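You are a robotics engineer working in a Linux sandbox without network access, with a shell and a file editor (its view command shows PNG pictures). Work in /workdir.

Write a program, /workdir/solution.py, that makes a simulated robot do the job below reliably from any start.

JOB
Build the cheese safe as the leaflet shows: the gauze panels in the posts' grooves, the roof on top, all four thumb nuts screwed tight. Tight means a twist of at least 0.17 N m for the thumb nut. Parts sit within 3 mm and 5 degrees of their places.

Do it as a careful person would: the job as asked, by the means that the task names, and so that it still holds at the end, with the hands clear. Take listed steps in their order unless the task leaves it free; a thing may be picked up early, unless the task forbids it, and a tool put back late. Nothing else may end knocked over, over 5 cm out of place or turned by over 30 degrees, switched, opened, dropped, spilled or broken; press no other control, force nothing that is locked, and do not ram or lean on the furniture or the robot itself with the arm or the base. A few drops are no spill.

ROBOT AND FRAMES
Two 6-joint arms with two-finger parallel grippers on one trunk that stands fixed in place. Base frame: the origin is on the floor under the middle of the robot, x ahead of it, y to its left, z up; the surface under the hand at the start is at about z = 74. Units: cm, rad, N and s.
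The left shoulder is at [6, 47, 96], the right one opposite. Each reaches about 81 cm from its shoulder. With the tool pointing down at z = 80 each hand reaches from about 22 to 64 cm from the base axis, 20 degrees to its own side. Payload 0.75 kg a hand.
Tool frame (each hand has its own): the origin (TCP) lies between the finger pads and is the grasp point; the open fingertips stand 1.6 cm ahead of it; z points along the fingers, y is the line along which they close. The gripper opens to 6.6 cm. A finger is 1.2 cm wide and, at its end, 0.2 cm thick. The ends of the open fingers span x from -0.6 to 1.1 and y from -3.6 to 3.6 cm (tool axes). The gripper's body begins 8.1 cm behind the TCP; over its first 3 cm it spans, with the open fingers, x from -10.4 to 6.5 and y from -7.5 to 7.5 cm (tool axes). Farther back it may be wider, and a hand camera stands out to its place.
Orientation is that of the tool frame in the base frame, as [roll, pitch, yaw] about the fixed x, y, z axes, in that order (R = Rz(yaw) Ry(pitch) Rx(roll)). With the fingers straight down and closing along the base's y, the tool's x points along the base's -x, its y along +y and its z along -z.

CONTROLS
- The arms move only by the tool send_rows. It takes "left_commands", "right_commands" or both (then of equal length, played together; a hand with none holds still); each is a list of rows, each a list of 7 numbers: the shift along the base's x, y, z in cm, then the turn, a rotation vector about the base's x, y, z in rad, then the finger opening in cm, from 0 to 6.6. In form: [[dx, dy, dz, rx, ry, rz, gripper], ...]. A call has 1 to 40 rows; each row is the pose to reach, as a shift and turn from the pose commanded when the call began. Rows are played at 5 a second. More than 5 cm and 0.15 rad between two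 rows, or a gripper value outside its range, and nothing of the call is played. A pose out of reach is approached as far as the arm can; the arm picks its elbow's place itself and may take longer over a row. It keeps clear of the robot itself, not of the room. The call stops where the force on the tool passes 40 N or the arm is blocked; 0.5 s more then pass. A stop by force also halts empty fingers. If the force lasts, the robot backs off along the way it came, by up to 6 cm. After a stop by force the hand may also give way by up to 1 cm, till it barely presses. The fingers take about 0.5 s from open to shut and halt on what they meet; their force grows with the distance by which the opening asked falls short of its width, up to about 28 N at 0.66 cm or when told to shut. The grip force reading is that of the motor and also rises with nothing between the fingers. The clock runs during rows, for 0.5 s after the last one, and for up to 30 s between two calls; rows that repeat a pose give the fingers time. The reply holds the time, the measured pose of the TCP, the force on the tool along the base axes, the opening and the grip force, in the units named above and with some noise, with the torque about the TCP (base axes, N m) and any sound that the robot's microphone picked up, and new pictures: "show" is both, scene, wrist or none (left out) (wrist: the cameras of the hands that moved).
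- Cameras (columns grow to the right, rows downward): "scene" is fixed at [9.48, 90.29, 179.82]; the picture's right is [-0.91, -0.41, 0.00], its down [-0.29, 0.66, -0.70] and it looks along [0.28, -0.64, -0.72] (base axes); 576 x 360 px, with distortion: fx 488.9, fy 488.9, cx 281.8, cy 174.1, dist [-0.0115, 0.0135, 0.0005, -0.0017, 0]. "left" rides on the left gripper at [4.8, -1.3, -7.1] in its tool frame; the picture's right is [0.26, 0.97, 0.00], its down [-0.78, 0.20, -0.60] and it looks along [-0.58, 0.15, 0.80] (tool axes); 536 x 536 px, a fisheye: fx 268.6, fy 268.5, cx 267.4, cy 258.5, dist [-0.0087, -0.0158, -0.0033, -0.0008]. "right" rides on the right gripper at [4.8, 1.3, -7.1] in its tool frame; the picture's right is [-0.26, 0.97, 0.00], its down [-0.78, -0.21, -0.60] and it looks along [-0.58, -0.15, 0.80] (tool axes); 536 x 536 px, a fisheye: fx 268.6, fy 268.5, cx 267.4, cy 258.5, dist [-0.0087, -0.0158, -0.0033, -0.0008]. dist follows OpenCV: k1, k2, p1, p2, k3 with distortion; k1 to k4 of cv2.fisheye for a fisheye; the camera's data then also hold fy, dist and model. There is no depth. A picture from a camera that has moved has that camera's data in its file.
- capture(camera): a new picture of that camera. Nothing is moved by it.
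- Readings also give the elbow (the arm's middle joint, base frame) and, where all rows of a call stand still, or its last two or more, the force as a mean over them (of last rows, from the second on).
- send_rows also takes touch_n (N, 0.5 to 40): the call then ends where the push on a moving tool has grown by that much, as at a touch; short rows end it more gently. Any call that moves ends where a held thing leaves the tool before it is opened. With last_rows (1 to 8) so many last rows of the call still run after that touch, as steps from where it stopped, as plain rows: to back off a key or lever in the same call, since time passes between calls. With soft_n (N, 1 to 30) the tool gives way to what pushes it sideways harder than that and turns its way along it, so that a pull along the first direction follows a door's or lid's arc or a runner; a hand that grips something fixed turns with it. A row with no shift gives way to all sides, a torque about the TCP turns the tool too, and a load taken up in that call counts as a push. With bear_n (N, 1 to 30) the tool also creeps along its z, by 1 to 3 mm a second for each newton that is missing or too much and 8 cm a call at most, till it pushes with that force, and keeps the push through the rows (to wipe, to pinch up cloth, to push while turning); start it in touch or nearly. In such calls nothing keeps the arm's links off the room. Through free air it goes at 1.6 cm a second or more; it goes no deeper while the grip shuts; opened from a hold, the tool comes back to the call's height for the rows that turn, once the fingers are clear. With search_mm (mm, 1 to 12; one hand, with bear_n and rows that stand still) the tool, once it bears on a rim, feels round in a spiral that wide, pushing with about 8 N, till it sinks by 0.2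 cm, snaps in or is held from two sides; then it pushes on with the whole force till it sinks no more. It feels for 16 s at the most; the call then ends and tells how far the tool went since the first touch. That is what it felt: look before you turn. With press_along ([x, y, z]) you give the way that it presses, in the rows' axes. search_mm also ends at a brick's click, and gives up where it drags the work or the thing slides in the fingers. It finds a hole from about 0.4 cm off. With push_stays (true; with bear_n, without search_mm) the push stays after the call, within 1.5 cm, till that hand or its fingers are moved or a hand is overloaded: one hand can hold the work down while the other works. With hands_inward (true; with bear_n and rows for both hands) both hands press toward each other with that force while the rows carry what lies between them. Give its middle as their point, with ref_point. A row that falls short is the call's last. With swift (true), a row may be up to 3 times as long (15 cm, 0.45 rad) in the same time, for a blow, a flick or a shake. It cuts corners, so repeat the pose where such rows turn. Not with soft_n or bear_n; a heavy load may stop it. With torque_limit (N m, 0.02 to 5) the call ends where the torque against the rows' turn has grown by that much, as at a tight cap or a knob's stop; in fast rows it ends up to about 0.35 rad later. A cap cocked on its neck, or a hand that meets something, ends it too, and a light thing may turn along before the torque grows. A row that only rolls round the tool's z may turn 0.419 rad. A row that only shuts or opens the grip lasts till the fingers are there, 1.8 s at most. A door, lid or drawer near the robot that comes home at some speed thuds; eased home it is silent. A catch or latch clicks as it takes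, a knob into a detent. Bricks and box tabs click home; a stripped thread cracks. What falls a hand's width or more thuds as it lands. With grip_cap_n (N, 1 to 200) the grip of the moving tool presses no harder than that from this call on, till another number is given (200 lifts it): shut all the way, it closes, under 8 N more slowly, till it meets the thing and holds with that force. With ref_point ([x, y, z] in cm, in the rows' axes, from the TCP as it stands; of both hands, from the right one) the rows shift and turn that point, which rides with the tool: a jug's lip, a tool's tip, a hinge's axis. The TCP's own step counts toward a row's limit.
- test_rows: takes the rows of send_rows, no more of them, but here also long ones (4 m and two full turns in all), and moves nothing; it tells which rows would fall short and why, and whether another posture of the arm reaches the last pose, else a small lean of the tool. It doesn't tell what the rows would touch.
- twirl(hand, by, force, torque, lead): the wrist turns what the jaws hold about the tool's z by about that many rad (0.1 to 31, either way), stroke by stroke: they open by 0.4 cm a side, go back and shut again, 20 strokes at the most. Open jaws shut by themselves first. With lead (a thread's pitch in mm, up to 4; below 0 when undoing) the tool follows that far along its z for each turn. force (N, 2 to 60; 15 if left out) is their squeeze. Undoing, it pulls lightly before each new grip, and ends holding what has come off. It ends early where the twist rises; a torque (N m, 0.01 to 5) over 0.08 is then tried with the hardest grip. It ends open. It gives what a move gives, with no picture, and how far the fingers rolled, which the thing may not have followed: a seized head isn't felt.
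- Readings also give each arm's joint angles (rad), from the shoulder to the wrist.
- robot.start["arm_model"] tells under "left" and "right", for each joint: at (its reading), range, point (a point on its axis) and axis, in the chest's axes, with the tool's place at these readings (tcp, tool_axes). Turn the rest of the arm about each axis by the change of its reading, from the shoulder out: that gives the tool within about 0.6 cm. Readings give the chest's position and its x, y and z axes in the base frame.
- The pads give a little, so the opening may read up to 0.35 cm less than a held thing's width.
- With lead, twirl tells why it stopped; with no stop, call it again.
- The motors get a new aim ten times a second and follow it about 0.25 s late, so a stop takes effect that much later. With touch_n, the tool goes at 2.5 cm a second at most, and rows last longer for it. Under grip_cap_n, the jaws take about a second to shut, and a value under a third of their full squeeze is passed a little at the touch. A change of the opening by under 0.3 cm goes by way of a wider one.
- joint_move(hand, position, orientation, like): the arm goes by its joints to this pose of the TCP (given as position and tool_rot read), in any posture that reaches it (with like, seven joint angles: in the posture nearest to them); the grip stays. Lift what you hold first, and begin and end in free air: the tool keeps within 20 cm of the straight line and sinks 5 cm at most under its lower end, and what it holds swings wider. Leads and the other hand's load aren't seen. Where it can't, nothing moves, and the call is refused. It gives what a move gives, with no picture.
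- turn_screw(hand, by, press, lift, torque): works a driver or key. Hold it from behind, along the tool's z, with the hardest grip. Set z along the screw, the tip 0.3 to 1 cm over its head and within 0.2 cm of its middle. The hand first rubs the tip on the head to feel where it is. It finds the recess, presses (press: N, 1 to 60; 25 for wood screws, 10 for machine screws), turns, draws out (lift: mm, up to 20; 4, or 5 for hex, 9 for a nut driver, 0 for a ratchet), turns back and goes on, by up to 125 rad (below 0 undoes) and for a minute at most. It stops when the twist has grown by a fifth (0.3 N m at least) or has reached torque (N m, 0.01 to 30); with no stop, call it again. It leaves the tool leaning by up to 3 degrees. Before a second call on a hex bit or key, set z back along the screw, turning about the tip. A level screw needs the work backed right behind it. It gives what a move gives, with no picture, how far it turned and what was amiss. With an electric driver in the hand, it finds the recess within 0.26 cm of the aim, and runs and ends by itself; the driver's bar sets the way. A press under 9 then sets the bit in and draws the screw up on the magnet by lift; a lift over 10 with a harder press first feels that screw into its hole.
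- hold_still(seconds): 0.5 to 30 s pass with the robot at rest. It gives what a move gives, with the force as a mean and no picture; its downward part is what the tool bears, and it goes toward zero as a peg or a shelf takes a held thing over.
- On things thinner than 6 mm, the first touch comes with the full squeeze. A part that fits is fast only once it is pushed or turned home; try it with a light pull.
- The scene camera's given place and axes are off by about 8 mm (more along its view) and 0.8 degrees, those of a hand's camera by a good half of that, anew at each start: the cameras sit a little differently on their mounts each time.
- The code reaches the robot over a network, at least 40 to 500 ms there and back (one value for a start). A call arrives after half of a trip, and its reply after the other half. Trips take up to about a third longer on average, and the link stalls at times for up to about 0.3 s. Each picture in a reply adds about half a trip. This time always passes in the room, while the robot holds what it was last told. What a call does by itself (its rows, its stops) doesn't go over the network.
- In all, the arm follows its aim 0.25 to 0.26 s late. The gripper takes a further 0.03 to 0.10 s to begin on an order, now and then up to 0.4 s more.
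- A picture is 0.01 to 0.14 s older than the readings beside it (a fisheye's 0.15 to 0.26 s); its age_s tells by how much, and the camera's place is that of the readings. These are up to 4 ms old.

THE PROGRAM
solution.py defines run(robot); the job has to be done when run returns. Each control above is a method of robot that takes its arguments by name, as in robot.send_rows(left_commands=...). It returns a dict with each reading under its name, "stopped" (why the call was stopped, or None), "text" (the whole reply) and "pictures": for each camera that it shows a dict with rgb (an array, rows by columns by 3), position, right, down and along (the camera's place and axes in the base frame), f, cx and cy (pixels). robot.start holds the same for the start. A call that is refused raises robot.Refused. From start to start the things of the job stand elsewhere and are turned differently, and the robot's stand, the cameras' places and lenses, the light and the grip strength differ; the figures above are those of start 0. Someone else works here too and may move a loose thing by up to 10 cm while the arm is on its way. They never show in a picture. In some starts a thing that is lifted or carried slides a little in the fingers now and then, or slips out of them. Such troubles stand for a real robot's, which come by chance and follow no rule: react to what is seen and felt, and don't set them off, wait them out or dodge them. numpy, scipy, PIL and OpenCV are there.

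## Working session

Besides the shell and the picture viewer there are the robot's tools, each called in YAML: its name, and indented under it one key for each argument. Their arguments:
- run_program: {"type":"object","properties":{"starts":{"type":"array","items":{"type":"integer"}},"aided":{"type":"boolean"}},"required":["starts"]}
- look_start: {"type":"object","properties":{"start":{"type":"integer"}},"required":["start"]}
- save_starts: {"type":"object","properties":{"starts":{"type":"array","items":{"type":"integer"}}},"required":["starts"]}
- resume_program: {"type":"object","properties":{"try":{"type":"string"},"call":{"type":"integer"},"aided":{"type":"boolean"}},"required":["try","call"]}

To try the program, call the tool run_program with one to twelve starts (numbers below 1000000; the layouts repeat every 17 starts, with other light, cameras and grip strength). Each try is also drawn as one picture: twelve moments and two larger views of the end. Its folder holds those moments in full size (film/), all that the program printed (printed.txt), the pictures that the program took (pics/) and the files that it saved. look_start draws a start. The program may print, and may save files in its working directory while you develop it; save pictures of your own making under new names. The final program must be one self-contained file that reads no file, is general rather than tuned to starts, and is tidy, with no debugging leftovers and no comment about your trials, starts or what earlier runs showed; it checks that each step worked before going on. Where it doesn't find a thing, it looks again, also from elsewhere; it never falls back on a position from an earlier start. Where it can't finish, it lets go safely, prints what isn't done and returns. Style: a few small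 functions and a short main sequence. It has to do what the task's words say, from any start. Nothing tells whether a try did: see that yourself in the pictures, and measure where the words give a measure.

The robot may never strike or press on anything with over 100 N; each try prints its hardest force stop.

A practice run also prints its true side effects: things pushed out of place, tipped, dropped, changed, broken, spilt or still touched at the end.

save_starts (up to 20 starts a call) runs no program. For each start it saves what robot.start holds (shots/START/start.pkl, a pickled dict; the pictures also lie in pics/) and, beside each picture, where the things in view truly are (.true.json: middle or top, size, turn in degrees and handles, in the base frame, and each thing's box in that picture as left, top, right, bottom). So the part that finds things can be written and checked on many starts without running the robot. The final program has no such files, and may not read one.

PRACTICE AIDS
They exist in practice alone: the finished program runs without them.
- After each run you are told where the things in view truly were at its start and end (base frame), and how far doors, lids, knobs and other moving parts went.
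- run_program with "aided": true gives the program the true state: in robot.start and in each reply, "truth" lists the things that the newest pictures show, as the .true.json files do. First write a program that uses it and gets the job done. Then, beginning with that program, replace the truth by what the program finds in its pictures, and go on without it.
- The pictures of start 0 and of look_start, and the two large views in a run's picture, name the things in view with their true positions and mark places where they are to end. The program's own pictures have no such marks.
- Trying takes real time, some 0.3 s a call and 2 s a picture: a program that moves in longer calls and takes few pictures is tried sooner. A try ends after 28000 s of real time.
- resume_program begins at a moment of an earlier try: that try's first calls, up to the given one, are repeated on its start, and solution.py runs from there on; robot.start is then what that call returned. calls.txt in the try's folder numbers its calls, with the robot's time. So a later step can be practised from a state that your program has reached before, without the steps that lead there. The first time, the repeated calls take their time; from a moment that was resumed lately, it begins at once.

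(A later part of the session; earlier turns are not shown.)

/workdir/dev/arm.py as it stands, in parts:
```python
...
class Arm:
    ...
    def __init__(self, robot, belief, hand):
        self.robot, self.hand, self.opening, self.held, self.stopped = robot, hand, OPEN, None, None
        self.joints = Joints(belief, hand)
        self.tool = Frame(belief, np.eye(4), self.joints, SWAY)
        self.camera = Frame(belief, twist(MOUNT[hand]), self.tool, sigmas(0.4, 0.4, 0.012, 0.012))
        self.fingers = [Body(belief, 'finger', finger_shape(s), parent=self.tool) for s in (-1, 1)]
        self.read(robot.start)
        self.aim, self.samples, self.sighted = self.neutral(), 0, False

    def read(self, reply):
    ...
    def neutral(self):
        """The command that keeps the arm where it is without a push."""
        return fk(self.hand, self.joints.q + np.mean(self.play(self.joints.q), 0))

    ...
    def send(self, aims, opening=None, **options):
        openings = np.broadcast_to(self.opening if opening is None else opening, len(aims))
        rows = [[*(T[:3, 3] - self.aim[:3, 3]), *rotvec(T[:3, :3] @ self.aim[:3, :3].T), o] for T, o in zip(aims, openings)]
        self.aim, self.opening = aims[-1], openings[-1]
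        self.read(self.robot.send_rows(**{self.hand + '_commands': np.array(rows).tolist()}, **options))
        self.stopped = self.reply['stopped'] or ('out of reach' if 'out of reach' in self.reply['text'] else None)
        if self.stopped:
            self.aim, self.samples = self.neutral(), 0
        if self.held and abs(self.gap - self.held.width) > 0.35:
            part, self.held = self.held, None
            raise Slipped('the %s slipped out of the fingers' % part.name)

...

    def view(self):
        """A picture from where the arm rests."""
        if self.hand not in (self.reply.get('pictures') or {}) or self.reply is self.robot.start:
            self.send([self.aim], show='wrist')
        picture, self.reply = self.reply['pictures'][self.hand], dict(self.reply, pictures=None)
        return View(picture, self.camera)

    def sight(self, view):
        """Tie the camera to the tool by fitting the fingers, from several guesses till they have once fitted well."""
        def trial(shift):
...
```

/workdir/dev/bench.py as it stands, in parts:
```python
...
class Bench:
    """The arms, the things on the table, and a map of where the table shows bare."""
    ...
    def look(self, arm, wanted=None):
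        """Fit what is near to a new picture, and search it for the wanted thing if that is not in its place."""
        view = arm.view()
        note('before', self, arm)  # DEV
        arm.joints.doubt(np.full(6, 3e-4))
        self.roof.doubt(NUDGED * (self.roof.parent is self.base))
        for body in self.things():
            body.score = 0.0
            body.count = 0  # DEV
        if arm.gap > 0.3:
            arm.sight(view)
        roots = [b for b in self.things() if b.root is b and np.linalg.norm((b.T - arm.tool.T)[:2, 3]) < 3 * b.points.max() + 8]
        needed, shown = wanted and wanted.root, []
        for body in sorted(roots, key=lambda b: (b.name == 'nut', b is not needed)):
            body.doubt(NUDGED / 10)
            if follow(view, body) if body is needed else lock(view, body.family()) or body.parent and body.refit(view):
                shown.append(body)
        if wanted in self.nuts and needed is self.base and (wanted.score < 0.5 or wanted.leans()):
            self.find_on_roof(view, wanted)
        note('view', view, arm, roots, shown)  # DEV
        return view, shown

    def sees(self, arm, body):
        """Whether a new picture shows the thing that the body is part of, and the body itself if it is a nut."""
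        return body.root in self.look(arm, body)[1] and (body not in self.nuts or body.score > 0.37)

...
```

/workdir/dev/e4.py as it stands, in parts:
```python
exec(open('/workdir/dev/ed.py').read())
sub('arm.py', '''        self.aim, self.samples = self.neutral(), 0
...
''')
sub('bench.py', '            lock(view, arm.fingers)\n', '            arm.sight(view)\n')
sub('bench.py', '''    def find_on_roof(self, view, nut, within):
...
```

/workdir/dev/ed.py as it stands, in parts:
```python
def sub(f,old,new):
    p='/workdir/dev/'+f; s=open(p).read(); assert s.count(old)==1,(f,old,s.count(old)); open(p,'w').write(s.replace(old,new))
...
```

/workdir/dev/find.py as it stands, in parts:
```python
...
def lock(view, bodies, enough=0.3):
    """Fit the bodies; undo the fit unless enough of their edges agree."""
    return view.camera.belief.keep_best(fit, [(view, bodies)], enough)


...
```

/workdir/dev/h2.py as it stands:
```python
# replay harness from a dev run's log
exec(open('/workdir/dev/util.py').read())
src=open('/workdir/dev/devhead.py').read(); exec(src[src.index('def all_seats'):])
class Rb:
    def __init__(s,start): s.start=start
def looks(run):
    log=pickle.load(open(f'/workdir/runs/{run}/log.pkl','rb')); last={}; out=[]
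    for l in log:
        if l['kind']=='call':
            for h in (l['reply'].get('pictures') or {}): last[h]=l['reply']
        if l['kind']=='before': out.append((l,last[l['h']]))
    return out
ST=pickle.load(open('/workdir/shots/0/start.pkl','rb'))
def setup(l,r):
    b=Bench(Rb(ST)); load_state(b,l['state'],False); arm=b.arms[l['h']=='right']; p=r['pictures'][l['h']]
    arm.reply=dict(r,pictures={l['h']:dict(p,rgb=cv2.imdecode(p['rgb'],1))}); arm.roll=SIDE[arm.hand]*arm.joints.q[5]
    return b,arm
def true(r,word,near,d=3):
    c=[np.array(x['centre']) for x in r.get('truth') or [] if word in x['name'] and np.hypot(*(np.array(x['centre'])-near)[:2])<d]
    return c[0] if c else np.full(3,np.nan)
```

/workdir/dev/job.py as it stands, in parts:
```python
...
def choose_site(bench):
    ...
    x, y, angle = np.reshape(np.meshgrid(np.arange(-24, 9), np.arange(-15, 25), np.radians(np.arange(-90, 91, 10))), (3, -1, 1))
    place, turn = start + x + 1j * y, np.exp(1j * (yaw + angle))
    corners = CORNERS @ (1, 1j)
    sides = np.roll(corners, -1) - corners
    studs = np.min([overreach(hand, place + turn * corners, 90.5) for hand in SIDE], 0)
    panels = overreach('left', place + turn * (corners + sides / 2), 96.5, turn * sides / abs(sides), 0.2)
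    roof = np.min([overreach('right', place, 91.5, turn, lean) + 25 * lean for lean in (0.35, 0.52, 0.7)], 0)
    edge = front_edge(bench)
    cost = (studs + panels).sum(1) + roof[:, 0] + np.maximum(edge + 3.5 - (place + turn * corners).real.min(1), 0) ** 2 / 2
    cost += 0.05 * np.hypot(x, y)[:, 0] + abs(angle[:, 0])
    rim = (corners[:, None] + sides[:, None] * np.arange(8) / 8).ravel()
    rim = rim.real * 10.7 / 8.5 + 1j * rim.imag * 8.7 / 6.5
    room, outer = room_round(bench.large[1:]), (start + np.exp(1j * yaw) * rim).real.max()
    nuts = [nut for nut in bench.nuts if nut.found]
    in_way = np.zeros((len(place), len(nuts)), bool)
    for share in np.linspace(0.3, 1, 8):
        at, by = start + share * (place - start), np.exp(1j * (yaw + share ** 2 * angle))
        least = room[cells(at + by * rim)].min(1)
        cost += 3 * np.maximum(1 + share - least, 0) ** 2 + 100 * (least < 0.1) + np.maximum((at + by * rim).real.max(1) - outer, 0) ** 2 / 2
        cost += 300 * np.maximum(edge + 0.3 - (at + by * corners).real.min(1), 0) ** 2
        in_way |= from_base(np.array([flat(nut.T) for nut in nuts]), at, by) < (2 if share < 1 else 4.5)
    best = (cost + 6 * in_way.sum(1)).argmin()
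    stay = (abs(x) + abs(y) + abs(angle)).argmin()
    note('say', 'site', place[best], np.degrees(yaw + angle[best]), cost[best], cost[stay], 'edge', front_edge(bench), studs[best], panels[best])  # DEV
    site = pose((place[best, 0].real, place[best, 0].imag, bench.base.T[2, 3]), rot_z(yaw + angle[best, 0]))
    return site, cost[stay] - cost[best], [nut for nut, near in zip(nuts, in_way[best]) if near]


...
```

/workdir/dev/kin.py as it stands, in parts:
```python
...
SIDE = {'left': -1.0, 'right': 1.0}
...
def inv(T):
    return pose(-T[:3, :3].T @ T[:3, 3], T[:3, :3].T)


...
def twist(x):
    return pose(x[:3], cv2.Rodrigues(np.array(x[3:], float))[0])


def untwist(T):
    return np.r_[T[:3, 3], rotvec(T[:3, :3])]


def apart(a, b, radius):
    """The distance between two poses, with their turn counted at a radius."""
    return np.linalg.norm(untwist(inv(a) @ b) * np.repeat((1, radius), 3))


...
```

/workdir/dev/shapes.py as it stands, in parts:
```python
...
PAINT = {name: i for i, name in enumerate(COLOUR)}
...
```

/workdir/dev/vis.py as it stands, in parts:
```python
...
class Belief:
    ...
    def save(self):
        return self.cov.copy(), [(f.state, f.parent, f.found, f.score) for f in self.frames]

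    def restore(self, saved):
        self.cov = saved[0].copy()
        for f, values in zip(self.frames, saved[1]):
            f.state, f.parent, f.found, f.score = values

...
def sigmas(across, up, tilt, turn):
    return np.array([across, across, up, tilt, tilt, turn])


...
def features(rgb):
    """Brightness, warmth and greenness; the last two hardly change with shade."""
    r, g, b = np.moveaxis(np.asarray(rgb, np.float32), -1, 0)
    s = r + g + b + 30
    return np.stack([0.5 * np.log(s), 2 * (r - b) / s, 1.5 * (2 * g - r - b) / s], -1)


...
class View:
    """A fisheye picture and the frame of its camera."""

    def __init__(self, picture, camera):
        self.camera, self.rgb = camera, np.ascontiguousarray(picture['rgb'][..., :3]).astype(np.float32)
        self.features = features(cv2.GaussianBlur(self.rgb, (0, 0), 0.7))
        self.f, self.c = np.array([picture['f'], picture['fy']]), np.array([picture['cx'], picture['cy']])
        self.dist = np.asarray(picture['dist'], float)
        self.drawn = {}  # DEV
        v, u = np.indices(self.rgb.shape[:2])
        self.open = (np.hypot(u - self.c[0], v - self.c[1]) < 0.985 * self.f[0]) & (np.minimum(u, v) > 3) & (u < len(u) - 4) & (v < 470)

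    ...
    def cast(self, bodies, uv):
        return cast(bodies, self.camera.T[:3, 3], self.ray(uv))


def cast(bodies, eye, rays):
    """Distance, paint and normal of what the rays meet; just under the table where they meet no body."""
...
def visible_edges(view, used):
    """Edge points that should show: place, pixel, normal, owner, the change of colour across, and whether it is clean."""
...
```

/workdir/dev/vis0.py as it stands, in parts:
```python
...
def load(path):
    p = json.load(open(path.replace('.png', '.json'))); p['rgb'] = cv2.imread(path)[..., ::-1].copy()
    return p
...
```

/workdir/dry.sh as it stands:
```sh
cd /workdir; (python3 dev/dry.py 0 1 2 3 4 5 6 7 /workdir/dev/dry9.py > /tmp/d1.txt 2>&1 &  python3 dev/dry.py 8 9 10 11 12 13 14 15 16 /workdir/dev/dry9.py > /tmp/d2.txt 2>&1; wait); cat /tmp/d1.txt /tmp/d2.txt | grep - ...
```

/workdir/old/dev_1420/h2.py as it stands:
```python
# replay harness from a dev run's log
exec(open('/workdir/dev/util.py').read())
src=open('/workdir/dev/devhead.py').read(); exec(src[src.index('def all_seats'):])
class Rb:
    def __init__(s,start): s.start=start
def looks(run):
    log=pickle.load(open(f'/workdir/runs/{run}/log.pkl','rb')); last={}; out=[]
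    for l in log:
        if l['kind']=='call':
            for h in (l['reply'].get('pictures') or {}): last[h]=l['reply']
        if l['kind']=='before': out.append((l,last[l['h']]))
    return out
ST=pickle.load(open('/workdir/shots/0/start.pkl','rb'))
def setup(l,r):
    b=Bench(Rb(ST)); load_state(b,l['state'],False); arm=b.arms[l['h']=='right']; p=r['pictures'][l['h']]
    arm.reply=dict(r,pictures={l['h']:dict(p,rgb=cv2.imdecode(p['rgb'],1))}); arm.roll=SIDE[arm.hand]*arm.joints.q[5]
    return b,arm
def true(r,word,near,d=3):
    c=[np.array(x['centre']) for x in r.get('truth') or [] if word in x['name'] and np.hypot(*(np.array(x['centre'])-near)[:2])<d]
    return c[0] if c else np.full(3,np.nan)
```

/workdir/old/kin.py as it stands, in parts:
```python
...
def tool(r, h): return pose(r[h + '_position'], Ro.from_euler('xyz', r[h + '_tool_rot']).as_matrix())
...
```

```bash
cd /workdir; cat > dev/t41.py <<'EOF'
exec(open('/workdir/dev/h2.py').read()); np.set_printoptions(precision=3,suppress=True)
import sys
ims=[]
for run,h in (('036_start116','right'),('036_start110','right'),('036_start120','right')):
    run=[d.split('/')[-2] for d in glob.glob(f'/workdir/runs/{run}*/log.pkl')][0]
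    L=looks(run); l,r=next(x for x in L if x[0]['h']==h)
    b,arm=setup(l,r); v=arm.view(); c00=arm.camera.state
    def draw(col,im):
        P,uv,n,owner,ch,cl=visible_edges(v,arm.fingers)
        for p in uv: cv2.circle(im,tuple(np.round((p+0.5)*3-0.5).astype(int)),1,col,-1)
    im=cv2.resize(v.rgb.astype(np.uint8),None,fx=3,fy=3,interpolation=cv2.INTER_CUBIC)
    draw((255,0,0),im)
    s0=lock(v,arm.fingers); draw((0,255,0),im)
    print(run,s0,untwist(inv(c00)@arm.camera.state),arm.camera.state[:3,3],arm.gap)
    ims.append(im[450:1450,150:1450])
cv2.imwrite('/workdir/pics/m.png',np.vstack(ims[:2])[...,::-1])
EOF
python3 dev/t41.py; cat dev/util.py | head -30
```

```text
036_start116 0.7864077669902912 [-0.166  0.207  0.298  0.004  0.007 -0.01 ] [ 4.541  1.002 -6.895] 6.58
036_start110 0.900990099009901 [ 0.02  -0.397 -0.065  0.002  0.017 -0.018] [ 5.171  1.36  -6.825] 6.6
036_start120 0.9615384615384616 [-0.401 -0.484  0.122  0.004 -0.002 -0.002] [ 5.238  0.943 -6.623] 6.59
import os
os.environ['OMP_NUM_THREADS']=os.environ['OPENBLAS_NUM_THREADS']='1'
import json, pickle, glob, sys, time
import numpy as np
np.set_printoptions(precision=3,suppress=True,linewidth=200)
for _f in ('kin','shapes','vis','find','arm','bench','job'):
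    if os.path.exists(f'/workdir/dev/{_f}.py'): exec(compile(open(f'/workdir/dev/{_f}.py').read(),f'/workdir/dev/{_f}.py','exec'))
D=np.radians
def load(path):
    p = json.load(open(path.replace('.png', '.json'))); p['rgb'] = cv2.imread(path)[..., ::-1].copy()
    return p
def read_pose(pic):
    U, _, V = np.linalg.svd(np.c_[pic['right'], pic['down'], pic['along']])
    return pose(pic['position'], U @ V)
def draw(v,s=1.5,crop=None,mask=False):
    im=v.rgb.astype(np.uint8).copy()
    if mask:
        vv,u=np.indices((268,268))*2.; f=(v.cast(v.camera.belief.bodies(),np.c_[u.ravel(),vv.ravel()])[1]==PAINT['finger']).reshape(268,268)
        f=cv2.resize(f.astype(np.uint8),(536,536))|~v.open
        e=cv2.morphologyEx(f.astype(np.uint8),cv2.MORPH_GRADIENT,np.ones((2,2),np.uint8))>0; im[e]=(200,0,200)
    im=cv2.resize(im,None,fx=s,fy=s,interpolation=cv2.INTER_CUBIC)
    for uv,good,_ in v.drawn.values():
        for p,g in zip(uv,good): cv2.circle(im,np.int32(((p+.5)*s-.5)*16),12,(0,255,0) if g else (255,0,0),-1,cv2.LINE_AA,4)
    if crop: im=im[int(crop[1]*s):int(crop[3]*s),int(crop[0]*s):int(crop[2]*s)]
    return im
def save(ims,cols=2,out='/workdir/pics/m.png'):
    h=max(i.shape[0] for i in ims); w=max(i.shape[1] for i in ims)
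    cols=min(cols,len(ims)); W=np.zeros((h*((len(ims)+cols-1)//cols),w*cols,3),np.uint8)
    for k,i in enumerate(ims): W[h*(k//cols):h*(k//cols)+i.shape[0],w*(k%cols):w*(k%cols)+i.shape[1]]=i
    cv2.imwrite(out,W[...,::-1])
```

View /workdir/pics/m.png

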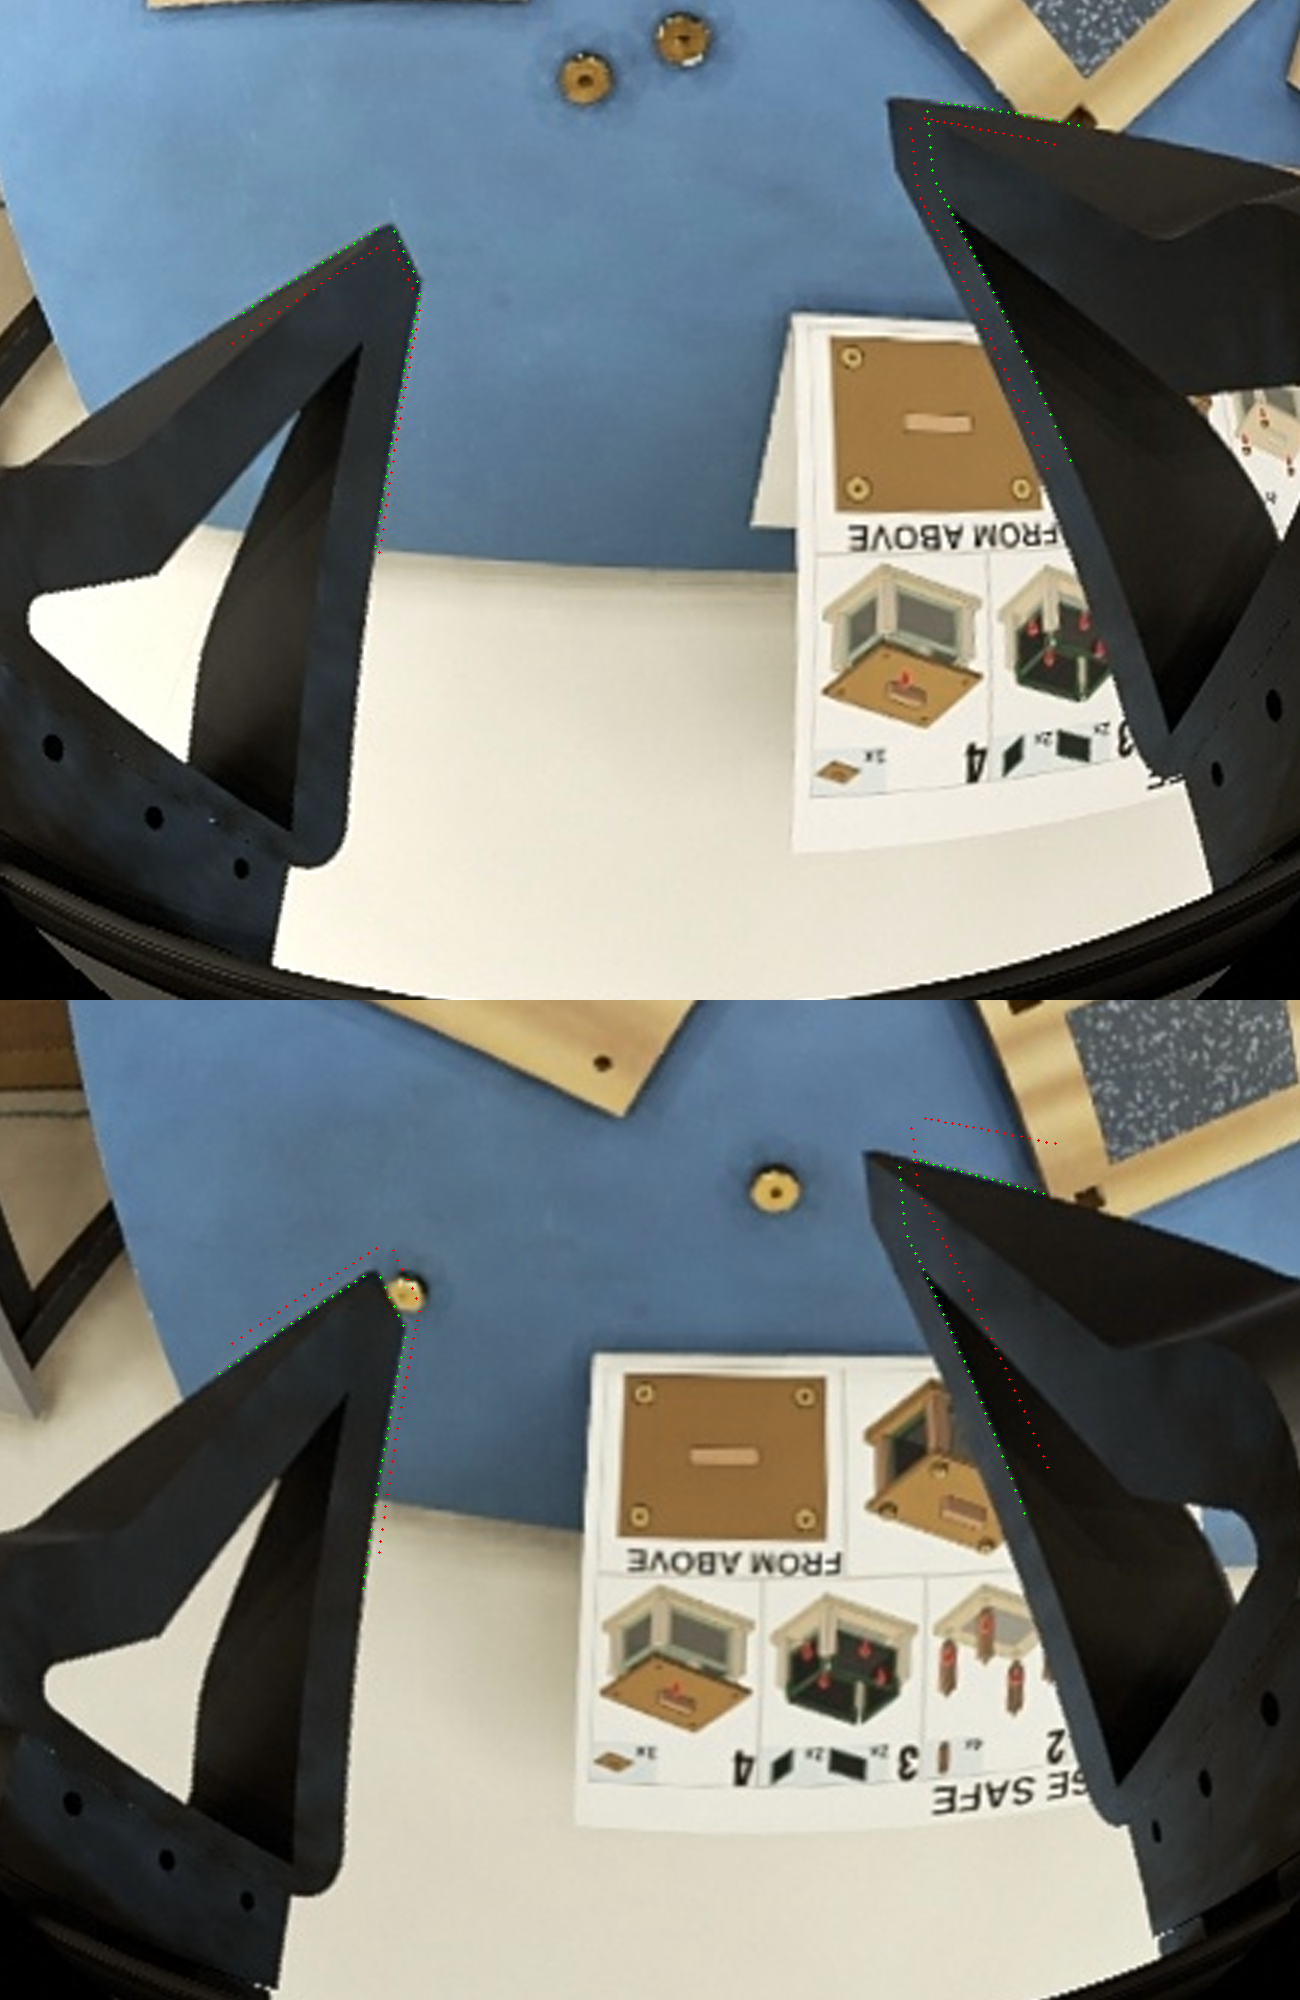

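```bash
cd /workdir; cat > dev/t42.py <<'EOF'
exec(open('/workdir/dev/h2.py').read()); np.set_printoptions(precision=2,suppress=True)
from multiprocessing import Pool
def one(d):
    st=pickle.load(open(d,'rb')); out=d.split('/')[-2]; ims=[]
    for k,h in enumerate(SIDE):
        out+=' |'
        for floor in (0,40,50):
            b=Bench(Rb(st)); arm=b.arms[k]; v=View(st['pictures'][h],arm.camera)
            if floor==0:
                uv=np.stack(np.meshgrid(*[np.arange(2.0,536,4)]*2),-1).reshape(-1,2); m=(v.cast(arm.fingers,uv)[1]==PAINT['finger'])&v.sees(uv)
                out+=' %d'%np.median(v.rgb[uv[m,1].astype(int),uv[m,0].astype(int)])
            v.features=features(np.maximum(cv2.GaussianBlur(v.rgb,(0,0),0.7),floor))
            s=lock(v,arm.fingers)
            if floor==0: c0=arm.camera.state
            out+=' %.2f'%s+('(%.2f)'%apart(c0,arm.camera.state,0) if apart(c0,arm.camera.state,0)>.05 else '')
    return out
with Pool(2) as p: print('\n'.join(p.map(one,sorted(glob.glob('/workdir/shots/*/start.pkl')))))
for run,h in (('036_start116','right'),('036_start110','right'),('036_start120','right')):
    run=[d.split('/')[-2] for d in glob.glob(f'/workdir/runs/{run}*/log.pkl')][0]
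    L=looks(run); l,r=next(x for x in L if x[0]['h']==h)
    for floor in (0,30,40,50):
        b,arm=setup(l,r); v=arm.view(); v.features=features(np.maximum(cv2.GaussianBlur(v.rgb,(0,0),0.7),floor)); print(run,floor,lock(v,arm.fingers),arm.camera.state[:3,3])
EOF
python3 dev/t42.py
```

```text
0 | 43 0.92 0.91 0.89 | 29 0.93 0.87 0.82
1 | 29 0.95 0.95 0.93 | 35 0.99 0.99 0.99
10 | 38 1.00 1.00 1.00 | 34 0.96 0.97 0.94
11 | 45 1.00 1.00 1.00 | 45 0.99 0.99 0.99
12 | 40 1.00 1.00 1.00 | 48 0.98 0.98 0.98
13 | 42 0.92 0.93 0.94 | 41 1.00 1.00 1.00
14 | 44 0.88 0.88 0.88 | 41 0.97 0.97 0.93
15 | 35 0.98 0.98 0.97 | 36 0.93 0.93 0.94
16 | 35 1.00 1.00 0.99 | 40 1.00 1.00 1.00
2 | 36 0.97 0.97 0.94 | 37 0.99 0.99 0.99
3 | 41 1.00 1.00 1.00 | 36 1.00 1.00 1.00
4 | 38 1.00 0.98 0.94 | 36 0.98 0.94 0.92
5 | 46 1.00 1.00 1.00 | 44 1.00 1.00 1.00
6 | 42 1.00 1.00 1.00 | 36 0.99 0.98 0.97
7 | 46 0.99 0.99 0.99 | 42 0.97 0.97 0.91
8 | 43 0.84 0.84 0.85 | 50 1.00 1.00 1.00
9 | 51 0.93 0.93 0.93 | 45 1.00 1.00 1.00
036_start116 0 0.7864077669902912 [ 4.54  1.   -6.89]
036_start116 30 0.7864077669902912 [ 4.54  1.   -6.89]
036_start116 40 0.8947368421052632 [ 4.76  1.43 -7.62]
036_start116 50 0.8947368421052632 [ 4.76  1.43 -7.62]
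036_start110 0 0.900990099009901 [ 5.17  1.36 -6.83]
036_start110 30 0.900990099009901 [ 5.17  1.37 -6.82]
036_start110 40 0.8913043478260869 [ 5.35  1.78 -7.43]
036_start110 50 0.8913043478260869 [ 5.35  1.78 -7.43]
036_start120 0 0.9615384615384616 [ 5.24  0.94 -6.62]
036_start120 30 0.9615384615384616 [ 5.24  0.94 -6.62]
036_start120 40 0.9615384615384616 [ 5.24  0.94 -6.62]
036_start120 50 0.9519230769230769 [ 5.24  0.94 -6.62]
```

```bash
cd /workdir; cat > dev/t43.py <<'EOF'
exec(open('/workdir/dev/h2.py').read()); np.set_printoptions(precision=2,suppress=True)
from multiprocessing import Pool
def one(d):
    st=pickle.load(open(d,'rb')); res=[]; rng=np.random.default_rng(int(d.split('/')[-2]))
    for k,h in enumerate(SIDE):
        b=Bench(Rb(st)); arm=b.arms[k]; v=View(st['pictures'][h],arm.camera); F={f:features(np.maximum(cv2.GaussianBlur(v.rgb,(0,0),0.7),f)) for f in (0,45)}
        sv=b.belief.save(); v.features=F[45]; lock(v,arm.fingers); c=arm.camera.state
        for _ in range(5):
            e=twist(rng.normal(size=6)*sigmas(0.45,0.55,0.012,0.012)); row=[]
            for f in (0,45):
                b.belief.restore(sv); arm.camera.state=c@e; v.features=F[f]; s=lock(v,arm.fingers); row+=[apart(c,arm.camera.state,0),s]
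            b.belief.restore(sv); arm.camera.state=c@e; arm.sighted=False; arm.sight(v); row+=[apart(c,arm.camera.state,0),np.mean([x.score for x in arm.fingers]),np.linalg.norm(e[:3,3])]
            res.append(row)
    return res
with Pool(2) as p: R=np.concatenate(p.map(one,sorted(glob.glob('/workdir/shots/*/start.pkl'))))
print(len(R),(R[:,[0,2,4]]>0.35).sum(0)); print(R[(R[:,[2,4]]>0.35).any(1)])
EOF
time python3 dev/t43.py; nproc
```

```text
170 [3 0 0]
[]
2
real	0m46.388s
user	1m26.126s
sys	0m0.245s
```

```bash
cd /workdir; cat > dev/e5.py <<'EOF'
exec(open('/workdir/dev/ed.py').read())
sub('vis.py','''    """A fisheye picture and the frame of its camera."""

    def __init__(self, picture, camera):''','''    """A fisheye picture and the frame of its camera. Edges between shades below the darkest do not count."""

    def __init__(self, picture, camera, darkest=0):''')
sub('vis.py','features(cv2.GaussianBlur(self.rgb, (0, 0), 0.7))','features(np.maximum(cv2.GaussianBlur(self.rgb, (0, 0), 0.7), darkest))')
t=open('/workdir/dev/arm.py').read()
t=t[:t.index('    def view(self):')]+'''    def view(self):
        """A picture from where the arm rests. The fingers' outline in it ties the camera to the tool."""
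        if self.hand not in (self.reply.get('pictures') or {}) or self.reply is self.robot.start:
            self.send([self.aim], show='wrist')
        picture, self.reply = self.reply['pictures'][self.hand], dict(self.reply, pictures=None)
        if self.gap > 0.3:
            lock(View(picture, self.camera, darkest=45), self.fingers)
        return View(picture, self.camera)
'''
t=t.replace("self.aim, self.samples, self.sighted = self.neutral(), 0, False","self.aim, self.samples = self.neutral(), 0")
open('/workdir/dev/arm.py','w').write(t)
sub('bench.py','''        if arm.gap > 0.3:
            arm.sight(view)
''','')
EOF
cat dev/ed.py; python3 dev/e5.py; cat dev/dry.py; cat dev/dry9.py
```

```text
def sub(f,old,new):
    p='/workdir/dev/'+f; s=open(p).read(); assert s.count(old)==1,(f,old,s.count(old)); open(p,'w').write(s.replace(old,new))
def between(f,start,end,new):
    p='/workdir/dev/'+f; s=open(p).read(); a=s.index(start); b=s.index(end,a); open(p,'w').write(s[:a]+new+s[b:])
# kinematic dry run of the job from the stored surveys: no pictures, perfect moves; reports near-collisions
exec(open('/workdir/dev/util.py').read())
src=open('/workdir/dev/devhead.py').read(); exec(src[src.index('def all_seats'):]); exec(src[src.index('def fmt'):src.index('def say')])
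VERB='-v' in sys.argv
def extra(r): return ''
class Fake:
    class Refused(Exception): pass
    def __init__(s,start): s.start=start; s.r=dict(start,pictures=None); s.t=0; s.calls=0; s.worst=(9,''); s.nv=0
    def put(s,h,T):
        s.r=dict(s.r); s.r[h+'_position']=T[:3,3]; s.r[h+'_tool_rot']=Rotation.from_matrix(T[:3,:3]).as_euler('xyz')
    def send_rows(s,**kw):
        for h in SIDE:
            rows=kw.get(h+'_commands')
            if not rows: continue
            A=bench.arms[h=='right']; T0=read_tool(s.r,h); rows=np.array(rows); assert len(rows)<=40
            pts=obstacles(bench,T0[:3,3],A.held) if 0 else np.concatenate([np.r_[b.outline(np.array([40,0,170.]),.015)[0]] for b in bench.things(A.held)])
            for r in rows:
                T=pose(T0[:3,3]+r[:3],Rotation.from_rotvec(r[3:6]).as_matrix()@T0[:3,:3]); Tt=fk(h,ik(h,T)+A.joints.state)@A.tool.state
                x,y,z=apply(inv(Tt),pts).T
                c=min(np.max([np.abs(x+1.95)-8.45,np.abs(y)-7.5,z+8.1],0).min(),np.max([np.abs(x-5)-2,np.abs(y)-3.5,z+5.8],0).min())
                if c<s.worst[0]: s.worst=(round(c,1),'hand %s c%d %s'%(h,s.calls,A.held and A.held.name))
                if A.held and len(rows)>12 and kw.get('show'):
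                    P=apply(Tt@A.held.state@inv(A.held.T),A.held.outline(np.array([40,0,170.]),.01)[0])
                    c=min(b.gap(P).min() for b in bench.things(A.held))
                    if c<min(s.worst[0],.15) and np.linalg.norm(r[:3])>1.5: s.worst=(round(c,1),'load %s c%d'%(A.held.name,s.calls))
            s.put(h,T); s.r[h+'_finger_gap']=rows[-1,6] or s.width; s.t+=len(rows)*.2+.7; s.calls+=1
        return s.r
    def twirl(s,**kw): return dict(s.r,**{'fingers rolled':3})
def note(kind,*a):
    if kind=='say':
        if a[0]=='route': rb.width=dict(post=2.3,panel=.5,roof=1.8,nut=2.25)[a[1]]; line.append('%s%s%.0f%s:%.0f'%(a[1][:2],a[3][0].upper(),a[5],'' if a[-1] else '*',a[2]))
        if a[0]=='slide': rb.width=1.36; line.append('slide%s%.2f:%.0f'%(a[3][0].upper(),a[2],a[1]))
        if a[0]=='site': line.append('(%.0f,%.0f,%.0f c%.0f e%.0f)'%(a[1][0].real,a[1][0].imag,a[2][0],a[3],a[6]))
        if VERB: print(rb.calls,*map(fmt,a))
    if kind=='resume':
        global bench; bench=a[0]; load_state(bench,pickle.load(open(f'/workdir/dev/survey/{L}.pkl','rb')),False)
        for A in bench.arms: rb.put(A.hand,fk(A.hand,A.joints.q))
        for A in bench.arms: A.read(rb.r); A.aim=A.neutral()
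        return True
Arm.play=lambda s,q:np.zeros((2,6))
def nolook(s,arm,wanted=None):
    rb.nv+=1
    for b in s.things(): b.score=1
    return None,s.things()
def screw_down(*a): return .45
bench=None
SHOW={}
Bench.look=nolook
for a in sys.argv[1:]:
    if a.endswith(".py"): exec(open(a).read())
for L in [int(a) for a in sys.argv[1:] if a.isdigit()]:
    rb=Fake(pickle.load(open(f'/workdir/shots/{L}/start.pkl','rb'))); line=[]; t0=time.time(); main(rb)
    print(L,' '.join(line),'| t%.0f c%d v%d'%(rb.t,rb.calls,rb.nv),rb.worst,'%.0fs'%(time.time()-t0),flush=True)
PAST_THREAD=-9
```

```bash
cd /workdir; grep -n "site\|slide\|slid\|BLOCK\| in \[" runs/036_start74*/trace.txt | cut -c1-220 | head -30; grep -n "site" runs/028*/trace.txt | cut -c1-220
```

```text
14:c8 t38 site [37.9+4.88j] [80.41] 240.11 3416.40 edge 30.50 [9.37 0.   0.   0.  ] [ 37.34   0.     0.   137.08]
15:c8 t38 slide 0.85 0.00 left [-10.02   6.38   0.8 ]
17:c11 t51 in [0.02 0.00 -0.02|-3 1 -1]
19:c13 t54 slid [0.46 0.12 0.08|-2 -4 6] [0.55 -0.04 0.01|0 -1 11] 1.32 [9.8, -9.5, -7.6]
21:c14 t58 slid [-0.03 -0.06 -0.01|7 -0 -9] [-0.08 -0.01 0.02|-0 -0 -17] 1.32 [-2.5, 8.7, 3.8]
23:c15 t62 slid [-0.40 -0.07 0.09|-3 -6 -9] [-0.44 -0.12 0.04|0 -2 -17] 1.32 [-6.8, 16.3, 2.1]
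25:c16 t66 slid [-0.42 0.76 -0.04|11 0 -21] [-0.47 0.70 0.06|0 -2 -28] 1.33 [-14.4, 23.4, 6.0]
27:c17 t69 slid [-0.56 0.85 -0.06|7 -2 -9] [-0.56 0.91 0.06|0 -1 -8] 1.32 [-18.5, 23.7, 6.6]
29:c18 t72 slid [-0.62 0.88 -0.06|12 -1 -6] [-0.61 0.94 0.07|0 -1 -3] 1.32 [-26.5, 27.1, 8.4]
31:c22 t80 site [37.89+6.44j] [80.42] 143.99 285.84 edge 30.50 [60.7  0.   0.   0. ] [ 8.01  0.    0.   25.93]
32:c22 t80 slide 0.15 0.00 right [-8.24  8.02  0.77]
34:c25 t93 in [0.10 0.01 0.15|-2 1 -1]
37:c27 t96 slid [-1.12 0.65 -0.49|23 35 -35] [-1.30 0.59 0.01|-0 -0 -52] 1.35 [1.6, 3.4, 2.4]
40:c28 t98 slid [-1.26 0.59 -0.10|3 9 -52] [-1.29 0.63 0.01|-0 -0 -55] 1.35 [5.3, 11.1, 4.5]
43:c29 t101 slid [-0.96 0.68 0.03|3 -2 -59] [-0.97 0.67 0.02|-0 0 -61] 1.35 [6.6, 17.8, 0.4]
45:c33 t109 site [38.18+6.43j] [76.96] 123.57 202.60 edge 30.50 [33.38  0.    0.    0.  ] [16.9  0.   0.  13.6]
46:c33 t109 slide 0.12 0.00 right [-8.24  8.02  0.77]
48:c35 t116 in [0.06 0.08 0.05|-4 4 1]
50:c37 t119 slid [-0.78 0.74 -0.39|14 28 -1] [-0.91 0.78 -0.00|-0 -0 -12] 1.35 [-17.3, -28.4, 10.1]
53:c38 t122 slid [-0.56 0.79 -0.10|7 6 -24] [-0.68 0.63 -0.00|-0 0 -32] 1.35 [7.4, 16.8, 2.9]
56:c39 t124 slid [-0.66 0.63 -0.12|2 13 -32] [-0.66 0.73 0.00|0 -0 -33] 1.35 [4.5, 12.4, 3.4]
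58:c43 t132 site [38.43+6.92j] [74.88] 135.21 188.53 edge 30.50 [44.36  0.    0.    0.  ] [19.69  0.    0.    7.41]
59:c43 t132 slide 0.10 0.00 right [-8.24  8.02  0.77]
61:c45 t139 in [0.11 0.08 -0.05|4 0 -5]
63:c47 t143 slid [-0.75 0.73 -0.37|12 26 -6] [-0.84 0.73 0.01|0 -0 -13] 1.36 [-16.8, -29.3, 9.6]
66:c48 t145 slid [-0.41 0.74 -0.17|9 7 -24] [-0.57 0.73 0.01|-0 0 -26] 1.36 [6.4, 12.7, 4.1]
69:c49 t147 slid [-0.54 0.73 -0.11|3 12 -28] [-0.57 0.72 0.01|-0 -0 -32] 1.36 [6.0, 12.8, 4.3]
71:c53 t156 site [38.71+6.53j] [73.19] 149.83 178.20 edge 30.50 [23.43  0.38  0.    0.  ] [54.61  0.    0.    8.53]
72:c53 t156 slide 0.09 0.00 right [-8.24  8.02  0.77]
74:c55 t163 in [0.06 0.00 0.05|-1 4 -2]
19:c8 t48 site [37.88+4.85j] [80.39] 241.07 3425.37 edge 30.50 [9.05 0.   0.   0.  ] [ 38.02   0.     0.   139.38]
28:c16 t78 site [38.04+6.54j] [81.13] 159.86 292.88 edge 30.50 [86.11  0.    0.    0.  ] [ 7.74  0.    0.   29.75]
35:c23 t99 site [37.4+5.96j] [79.5] 147.37 154.53 edge 30.50 [15.54  0.    0.    0.  ] [ 8.55  0.    0.   28.43]
42:c30 t118 site [37.87+6.57j] [78.71] 133.96 152.08 edge 30.50 [45.52  0.    0.    0.  ] [ 8.55  0.    0.   13.43]
49:c37 t138 site [38.29+6.21j] [77.91] 126.86 126.86 edge 30.50 [36.81  0.    0.    0.  ] [21.07  0.    0.   27.06]
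```

```bash
cd /workdir; python3 dev/dry.py 6 15 /workdir/dev/dry9.py -v 2>&1 | grep "site\|slide\|Stopped\|route nut" | cut -c1-200; sed -n 74,135p runs/036_start74*/trace.txt | grep -v " v0" | cut -c1-170 | grep "site\|STOP\|top\|route" | head -30; tail -3 runs/036_start74*/printed.txt; ls runs/036_start74*/film
```

```text
0 site [39.851+4.94j] [80.356] 604.21 3348.90 edge 30.50 [72.806  1.384  0.     0.   ] [164.301   0.      0.    264.412]
0 slide 1.01 0.00 left [-10.02    6.378   0.803]
12 site [38.861+5.947j] [80.369] 219.82 519.08 edge 30.50 [81.249  0.     0.     0.   ] [34.347  0.     0.    86.745]
12 slide 0.73 0.00 right [-10.02   -6.622   0.803]
21 site [38.859+5.95j] [80.364] 219.23 219.23 edge 30.50 [81.22  0.    0.    0.  ] [34.209  0.     0.    86.381]
127 route nut 112.23 right lean 15.00 [43.844 -3.518 87.401] True
Stopped, as the nut cannot be reached. Not done: the thumb nuts.
6 (40,5,80 c604 e30) slideL0.00:1 (39,6,80 c220 e30) slideR0.00:1 (39,6,80 c219 e30) poL12*:21 poR12:2 poL36:15 poL24:7 poL36:9 paL20:9 paL10:14 paL0:1 paL0:1 roR30:7 nuR15:112 | t376 c129 v66 (np.flo
0 site [38.531+5.958j] [77.019] 150.24 25211.32 edge 30.00 [27.118  0.026  0.     0.   ] [43.27   0.     0.    37.115]
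0 slide 10.43 0.00 left [-8.378  8.02   0.803]
13 site [38.521+5.95j] [77.005] 128.16 128.16 edge 30.00 [26.432  0.026  0.     0.   ] [43.267  0.     0.    37.114]
127 route nut 25.46 right lean 0.00 [42.943 -3.794 87.385] True
143 route nut 7.83 right lean 0.00 [30.276 -0.871 87.385] True
159 route nut 24.62 right lean 15.00 [32.375  3.776 86.785] False
168 route nut 7.99 left lean 0.00 [46.766 12.771 87.385] True
184 route nut 24.55 right lean 15.00 [32.375  3.776 86.785] False
193 route nut 8.05 left lean 0.00 [34.099 15.694 87.385] True
15 (39,6,77 c150 e30) slideL0.00:10 (39,6,77 c128 e30) poL24*:24 poR12:2 poL24*:23 poL0:1 poL24:7 poL24:7 paL20:6 paL10:15 paL0:1 paL0:1 roR30:6 nuR0:25 nuR0:8 nuR15*:25 nuL0:8 nuR15*:25 nuL0:8 | t668
c59 t171   STOP stopped in row 5 (right hand): the force on the tool passed its limit at 40 N (the readings are from after the stop); the commanded pose is now the measur
c63 t180 site [38.72+6.56j] [72.99] 151.41 179.43 edge 30.50 [23.28  0.41  0.    0.  ] [55.73  0.    0.    8.28]
c69 t195   STOP stopped in row 5 (right hand): the force on the tool passed its limit at 40 N (the readings are from after the stop); the commanded pose is now the measur
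c73 t203 site [38.72+6.55j] [72.94] 152.26 180.54 edge 30.50 [22.8   0.43  0.    0.  ] [56.48  0.    0.    8.26]
c79 t218   STOP stopped in row 5 (right hand): the force on the tool passed its limit at 40 N (the readings are from after the stop); the commanded pose is now the measur
c83 t226 site [38.7+6.56j] [72.77] 153.23 185.99 edge 30.50 [21.28  0.43  0.    0.  ] [55.96  0.    0.    8.01]
c89 t242   STOP stopped in row 5 (right hand): the force on the tool passed its limit at 40 N (the readings are from after the stop); the commanded pose is now the measur
c93 t250 site [38.77+6.58j] [72.65] 155.45 180.50 edge 30.50 [22.79  0.52  0.    0.  ] [59.96  0.    0.    8.03]
c99 t266   STOP stopped in row 6 (right hand): the force on the tool passed its limit at 40 N (the readings are from after the stop); the commanded pose is now the measur
c103 t274 site [38.74+6.59j] [72.46] 157.46 186.10 edge 30.50 [21.23  0.53  0.    0.  ] [59.4   0.    0.    7.74]
Stopped, as the base could not be brought within reach. Not done: placing the base, the posts, the panels, the roof, the thumb nuts.
calls 114 clock 302 real 393 in calls 351
00_0s.png
01_24s.png
02_43s.png
03_66s.png
04_90s.png
05_109s.png
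06_139s.png
07_164s.png
08_195s.png
09_230s.png
10_271s.png
11_303s.png
```

```bash
cd /workdir; cat > dev/e6.py <<'EOF'
exec(open('/workdir/dev/ed.py').read())
sub('job.py','cost = (studs + panels).sum(1)','cost = (3 * studs + panels).sum(1)')
sub('job.py','np.maximum(edge + 0.3 - (at','np.maximum(edge + 0.1 - (at')
EOF
python3 dev/e6.py; time bash dry.sh; grep -h "post lean" runs/03[56]*/trace.txt | awk '{print $5,$6,$7}' | tr -d "[]'," | sed 's#/[0-9]*##g' | sort -n | awk '{printf "%s(%s %s) ",$1,$2,$3}'
```

```text
0 (39,14,78 c66 e30) slideL0.00:5 (39,14,78 c64 e30) | t655 c229 v107 ((1.1), 'hand right c111 None') 3s
1 (33,6,72 c10 e21) slideL0.00:1 (33,6,72 c9 e21) | t630 c217 v100 ((1.5), 'hand right c105 None') 3s
2 (32,7,-106 c13 e21) slideL0.00:6 (31,8,-106 c13 e21) | t609 c213 v99 ((1.9), 'hand left c15 None') 3s
3 (34,6,74 c22 e26) slideL0.00:5 (34,6,74 c20 e26) | t625 c218 v101 ((1.7), 'hand left c68 None') 3s
4 (34,6,-105 c20 e25) slideR0.00:7 (34,6,-105 c19 e25) | t653 c228 v105 ((0.9), 'hand left c14 None') 3s
5 (34,5,82 c77 e26) slideR0.00:1 (34,5,82 c81 e26) | t697 c247 v115 ((0.8), 'hand left c56 post') 3s
6 (40,5,70 c608 e30) slideL0.00:1 (40,6,70 c352 e30) slideR0.00:1 (40,6,70 c353 e30) | t710 c249 v115 ((0.3), 'hand left c86 panel') 3s
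7 (33,14,-91 c25 e26) nuR15:3 (33,14,-91 c25 e26) slideL1.20:13 (34,14,-96 c25 e26) | t679 c233 v109 ((1.8), 'hand right c111 roof') 3s
8 (33,7,-111 c11 e21) slideL0.00:6 (33,7,-111 c10 e21) | t642 c218 v102 ((1.1), 'hand left c2 None') 3s
9 (30,11,86 c17 e21) slideL0.00:9 (30,11,86 c15 e21) | t654 c228 v107 ((2.1), 'hand right c110 None') 3s
10 (34,7,74 c17 e24) slideL0.00:5 (34,7,74 c17 e24) | t614 c217 v101 ((1.6), 'hand right c109 None') 3s
11 (32,8,54 c18 e21) nuR15:2 (32,8,54 c18 e21) slideR0.00:1 (31,8,64 c13 e21) | t669 c232 v106 ((1.2), 'hand right c119 None') 4s
12 (34,6,75 c22 e26) slideL0.00:0 (34,6,75 c22 e26) | t604 c209 v96 ((0.9), 'hand left c12 None') 3s
13 (33,6,74 c12 e21) slideL4.21:28 (33,7,70 c10 e21) slideL0.00:7 (33,7,70 c9 e21) | t640 c220 v102 ((1.1), 'hand left c16 None') 3s
14 (33,7,-108 c10 e21) slideR0.33:7 (32,7,-107 c10 e21) slideR0.00:1 (32,7,-107 c9 e21) | t639 c227 v104 ((1.7), 'hand left c78 None') 3s
15 (39,6,77 c185 e30) slideL0.00:10 (39,6,77 c180 e30) | t668 c232 v109 ((1.0), 'hand left c78 None') 3s
16 (33,14,91 c25 e26) slideL0.00:8 (33,14,91 c23 e26) | t656 c228 v107 ((1.8), 'hand right c105 None') 3s
0.04(0.49 0.80) 0.04(0.54 0.64) 0.05(0.55 0.45) 0.05(0.60 0.70) 0.07(0.41 0.38) 0.07(0.46 0.79) 0.08(0.47 0.81) 0.08(0.51 0.83) 0.08(0.52 0.80) 0.08(0.59 0.62) 0.08(0.62 0.58) 0.08(0.75 0.44) 0.09(0.82 0.72) 0.10(0.43 0.47) 0.10(0.47 0.58) 0.10(0.55 0.79) 0.10(0.56 0.60) 0.10(0.60 0.79) 0.10(0.66 0.86) 0.11(0.48 0.46) 0.11(0.56 0.38) 0.11(0.59 0.55) 0.11(0.71 0.54) 0.12(0.26 0.65) 0.12(0.58 0.53) 0.12(0.65 0.78) 0.12(0.72 0.61) 0.12(0.82 0.65) 0.13(0.64 0.52) 0.13(0.73 0.43) 0.13(0.77 0.73) 0.13(0.79 0.78) 0.14(0.44 0.57) 0.14(0.59 0.83) 0.14(0.63 0.81) 0.14(0.90 0.56) 0.15(0.49 0.60) 0.15(0.55 0.62) 0.15(0.60 0.53) 0.15(0.87 0.54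) 0.16(0.52 0.64) 0.16(0.60 0.65) 0.17(0.35 0.46) 0.17(0.41 0.76) 0.17(0.43 0.76) 0.17(0.51 0.64) 0.17(0.56 0.76) 0.17(0.63 0.56) 0.17(0.81 0.80) 0.18(0.45 0.60) 0.18(0.45 0.80) 0.18(0.64 0.59) 0.18(0.73 0.65) 0.19(0.76 0.57) 0.20(0.48 0.51) 0.20(0.63 0.77) 0.20(0.75 0.53) 0.20(0.82 0.55) 0.21(0.54 0.66) 0.22(0.78 0.63) 0.23(0.41 0.61) 0.23(0.76 0.62) 0.23(0.79 0.48) 0.25(0.41 0.60) 0.25(0.85 0.62) 0.31(0.60 0.71) 0.35(0.54 0.62) 0.38(0.60 0.33) 0.43(0.61 0.31) 0.44(0.30 0.56) 
real	0m29.887s
user	0m54.722s
sys	0m1.748s
```

```bash
cd /workdir; grep -n "route panel" runs/036_start73*/trace.txt; awk '/route panel/{f=1} /route roof/{f=0} f' runs/036_start73*/trace.txt | grep "at panel\|post lean\|placed\|route" | cut -c1-200
```

```text
118:c87 t263 route panel 7.86 left lean 20.00 [32.8  -4.11 76.  ] True
132:c99 t307 route panel 3.00 left lean 10.00 [40.49  3.34 76.  ] True
146:c111 t350 route panel 0.57 left lean 0.00 [27.62  5.22 76.  ] True
164:c126 t402 route panel 0.59 left lean 0.00 [35.22 12.69 76.  ] True
c87 t263 route panel 7.86 left lean 20.00 [32.8  -4.11 76.  ] True
c93 t283 at panel [-0.95 -1.10 11.09|5 -8 166] 11.14 in hand [ 0.02 -0.03  9.36] lean 20 0.58 0.47 [-8.5, 24.9, -5.2]
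c95 t294 at panel [0.11 -0.04 7.34|-2 7 1] 7.38 in hand [ 0.02 -0.03  9.39] lean 20 0.56 0.47 [10.1, -26.6, 2.5]
c96 t299 post lean 0.18 ['0.45/74', '0.60/63']
c97 t303 at panel [0.20 -0.17 -0.01|-4 -30 -1] 0.16 in hand [0.15 0.01 9.22] lean 18 0.67 0.49 [3.5, -9.7, 11.9]
c99 t307 placed [0.01 -0.06 0.01|2 1 3] 0.75 191
c99 t307 route panel 3.00 left lean 10.00 [40.49  3.34 76.  ] True
c105 t325 at panel [-1.04 -1.31 10.76|9 1 121] 10.76 in hand [-0.08 -0.08  9.75] lean 10 0.59 0.48 [-16.5, 20.5, -5.2]
c107 t336 at panel [0.10 -0.10 7.36|1 0 1] 7.37 in hand [-0.08 -0.09  9.76] lean 10 0.59 0.48 [18.5, -20.7, 2.2]
c108 t341 post lean 0.08 ['0.52/52', '0.80/86']
c109 t345 at panel [-0.13 0.03 -0.08|2 -1 -3] -0.07 in hand [-0.02 -0.02  9.28] lean 10 0.55 0.48 [6.3, -4.2, 8.2]
c111 t350 placed [-0.08 0.02 -0.00|-7 3 3137] 0.89 240
c111 t350 route panel 0.57 left lean 0.00 [27.62  5.22 76.  ] True
c117 t367 at panel [-0.75 -1.27 11.44|2 -5 121] 11.48 in hand [-0.02  0.03  9.06] lean 0 0.68 0.49 [3.0, -3.0, 6.1]
c119 t378 at panel [-0.07 -0.19 7.39|-7 19 18] 7.54 in hand [-0.01  0.01  9.01] lean 1 0.48 0.48 [-0.8, -4.5, 6.5]
c120 t383 post lean 0.12 ['0.26/30', '0.65/80']
c121 t386 at panel [0.28 -0.48 0.06|-10 -6 27] 0.11 in hand [-0.01  0.01  9.04] lean 1 0.00 0.55 [-4.1, 1.3, 15.1]
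c123 t393 placed [0.00 -0.03 -0.00|5 0 -6] 0.04 202
c124 t396 placed [0.01 -0.03 -0.00|6 1 -6] 0.07 144
c126 t402 route panel 0.59 left lean 0.00 [35.22 12.69 76.  ] True
c131 t417 at panel [-0.81 -1.36 11.11|6 -24 168] 11.25 in hand [-0.08 -0.02  9.33] lean 2 0.59 0.49 [3.9, -2.6, 7.2]
c133 t428 at panel [0.15 -0.03 7.50|1 -20 -2] 7.61 in hand [-0.07 -0.01  9.29] lean 3 0.57 0.49 [2.5, -3.2, 5.9]
c134 t433 post lean 0.31 ['0.60/43', '0.71/53']
c135 t437 at panel [-1.47 -1.31 11.45|-5 51 160] 11.75 in hand [-0.16 -0.01  9.26] lean 0 0.67 0.49 [4.2, -6.8, -2.3]
c137 t448 at panel [0.24 -0.10 7.42|-3 -20 6] 7.54 in hand [-0.14  0.    9.25] lean 2 0.64 0.49 [3.9, -2.4, 6.1]
c138 t450 post lean 0.23 ['0.76/55', '0.62/40']
c139 t454 at panel [-0.09 0.11 -0.13|-2 2 2] -0.12 in hand [-0.1  -0.    9.27] lean 1 0.68 0.49 [2.3, -2.5, 10.0]
c141 t459 placed [-0.03 0.05 0.00|5 -7 -3138] 0.86 170
```

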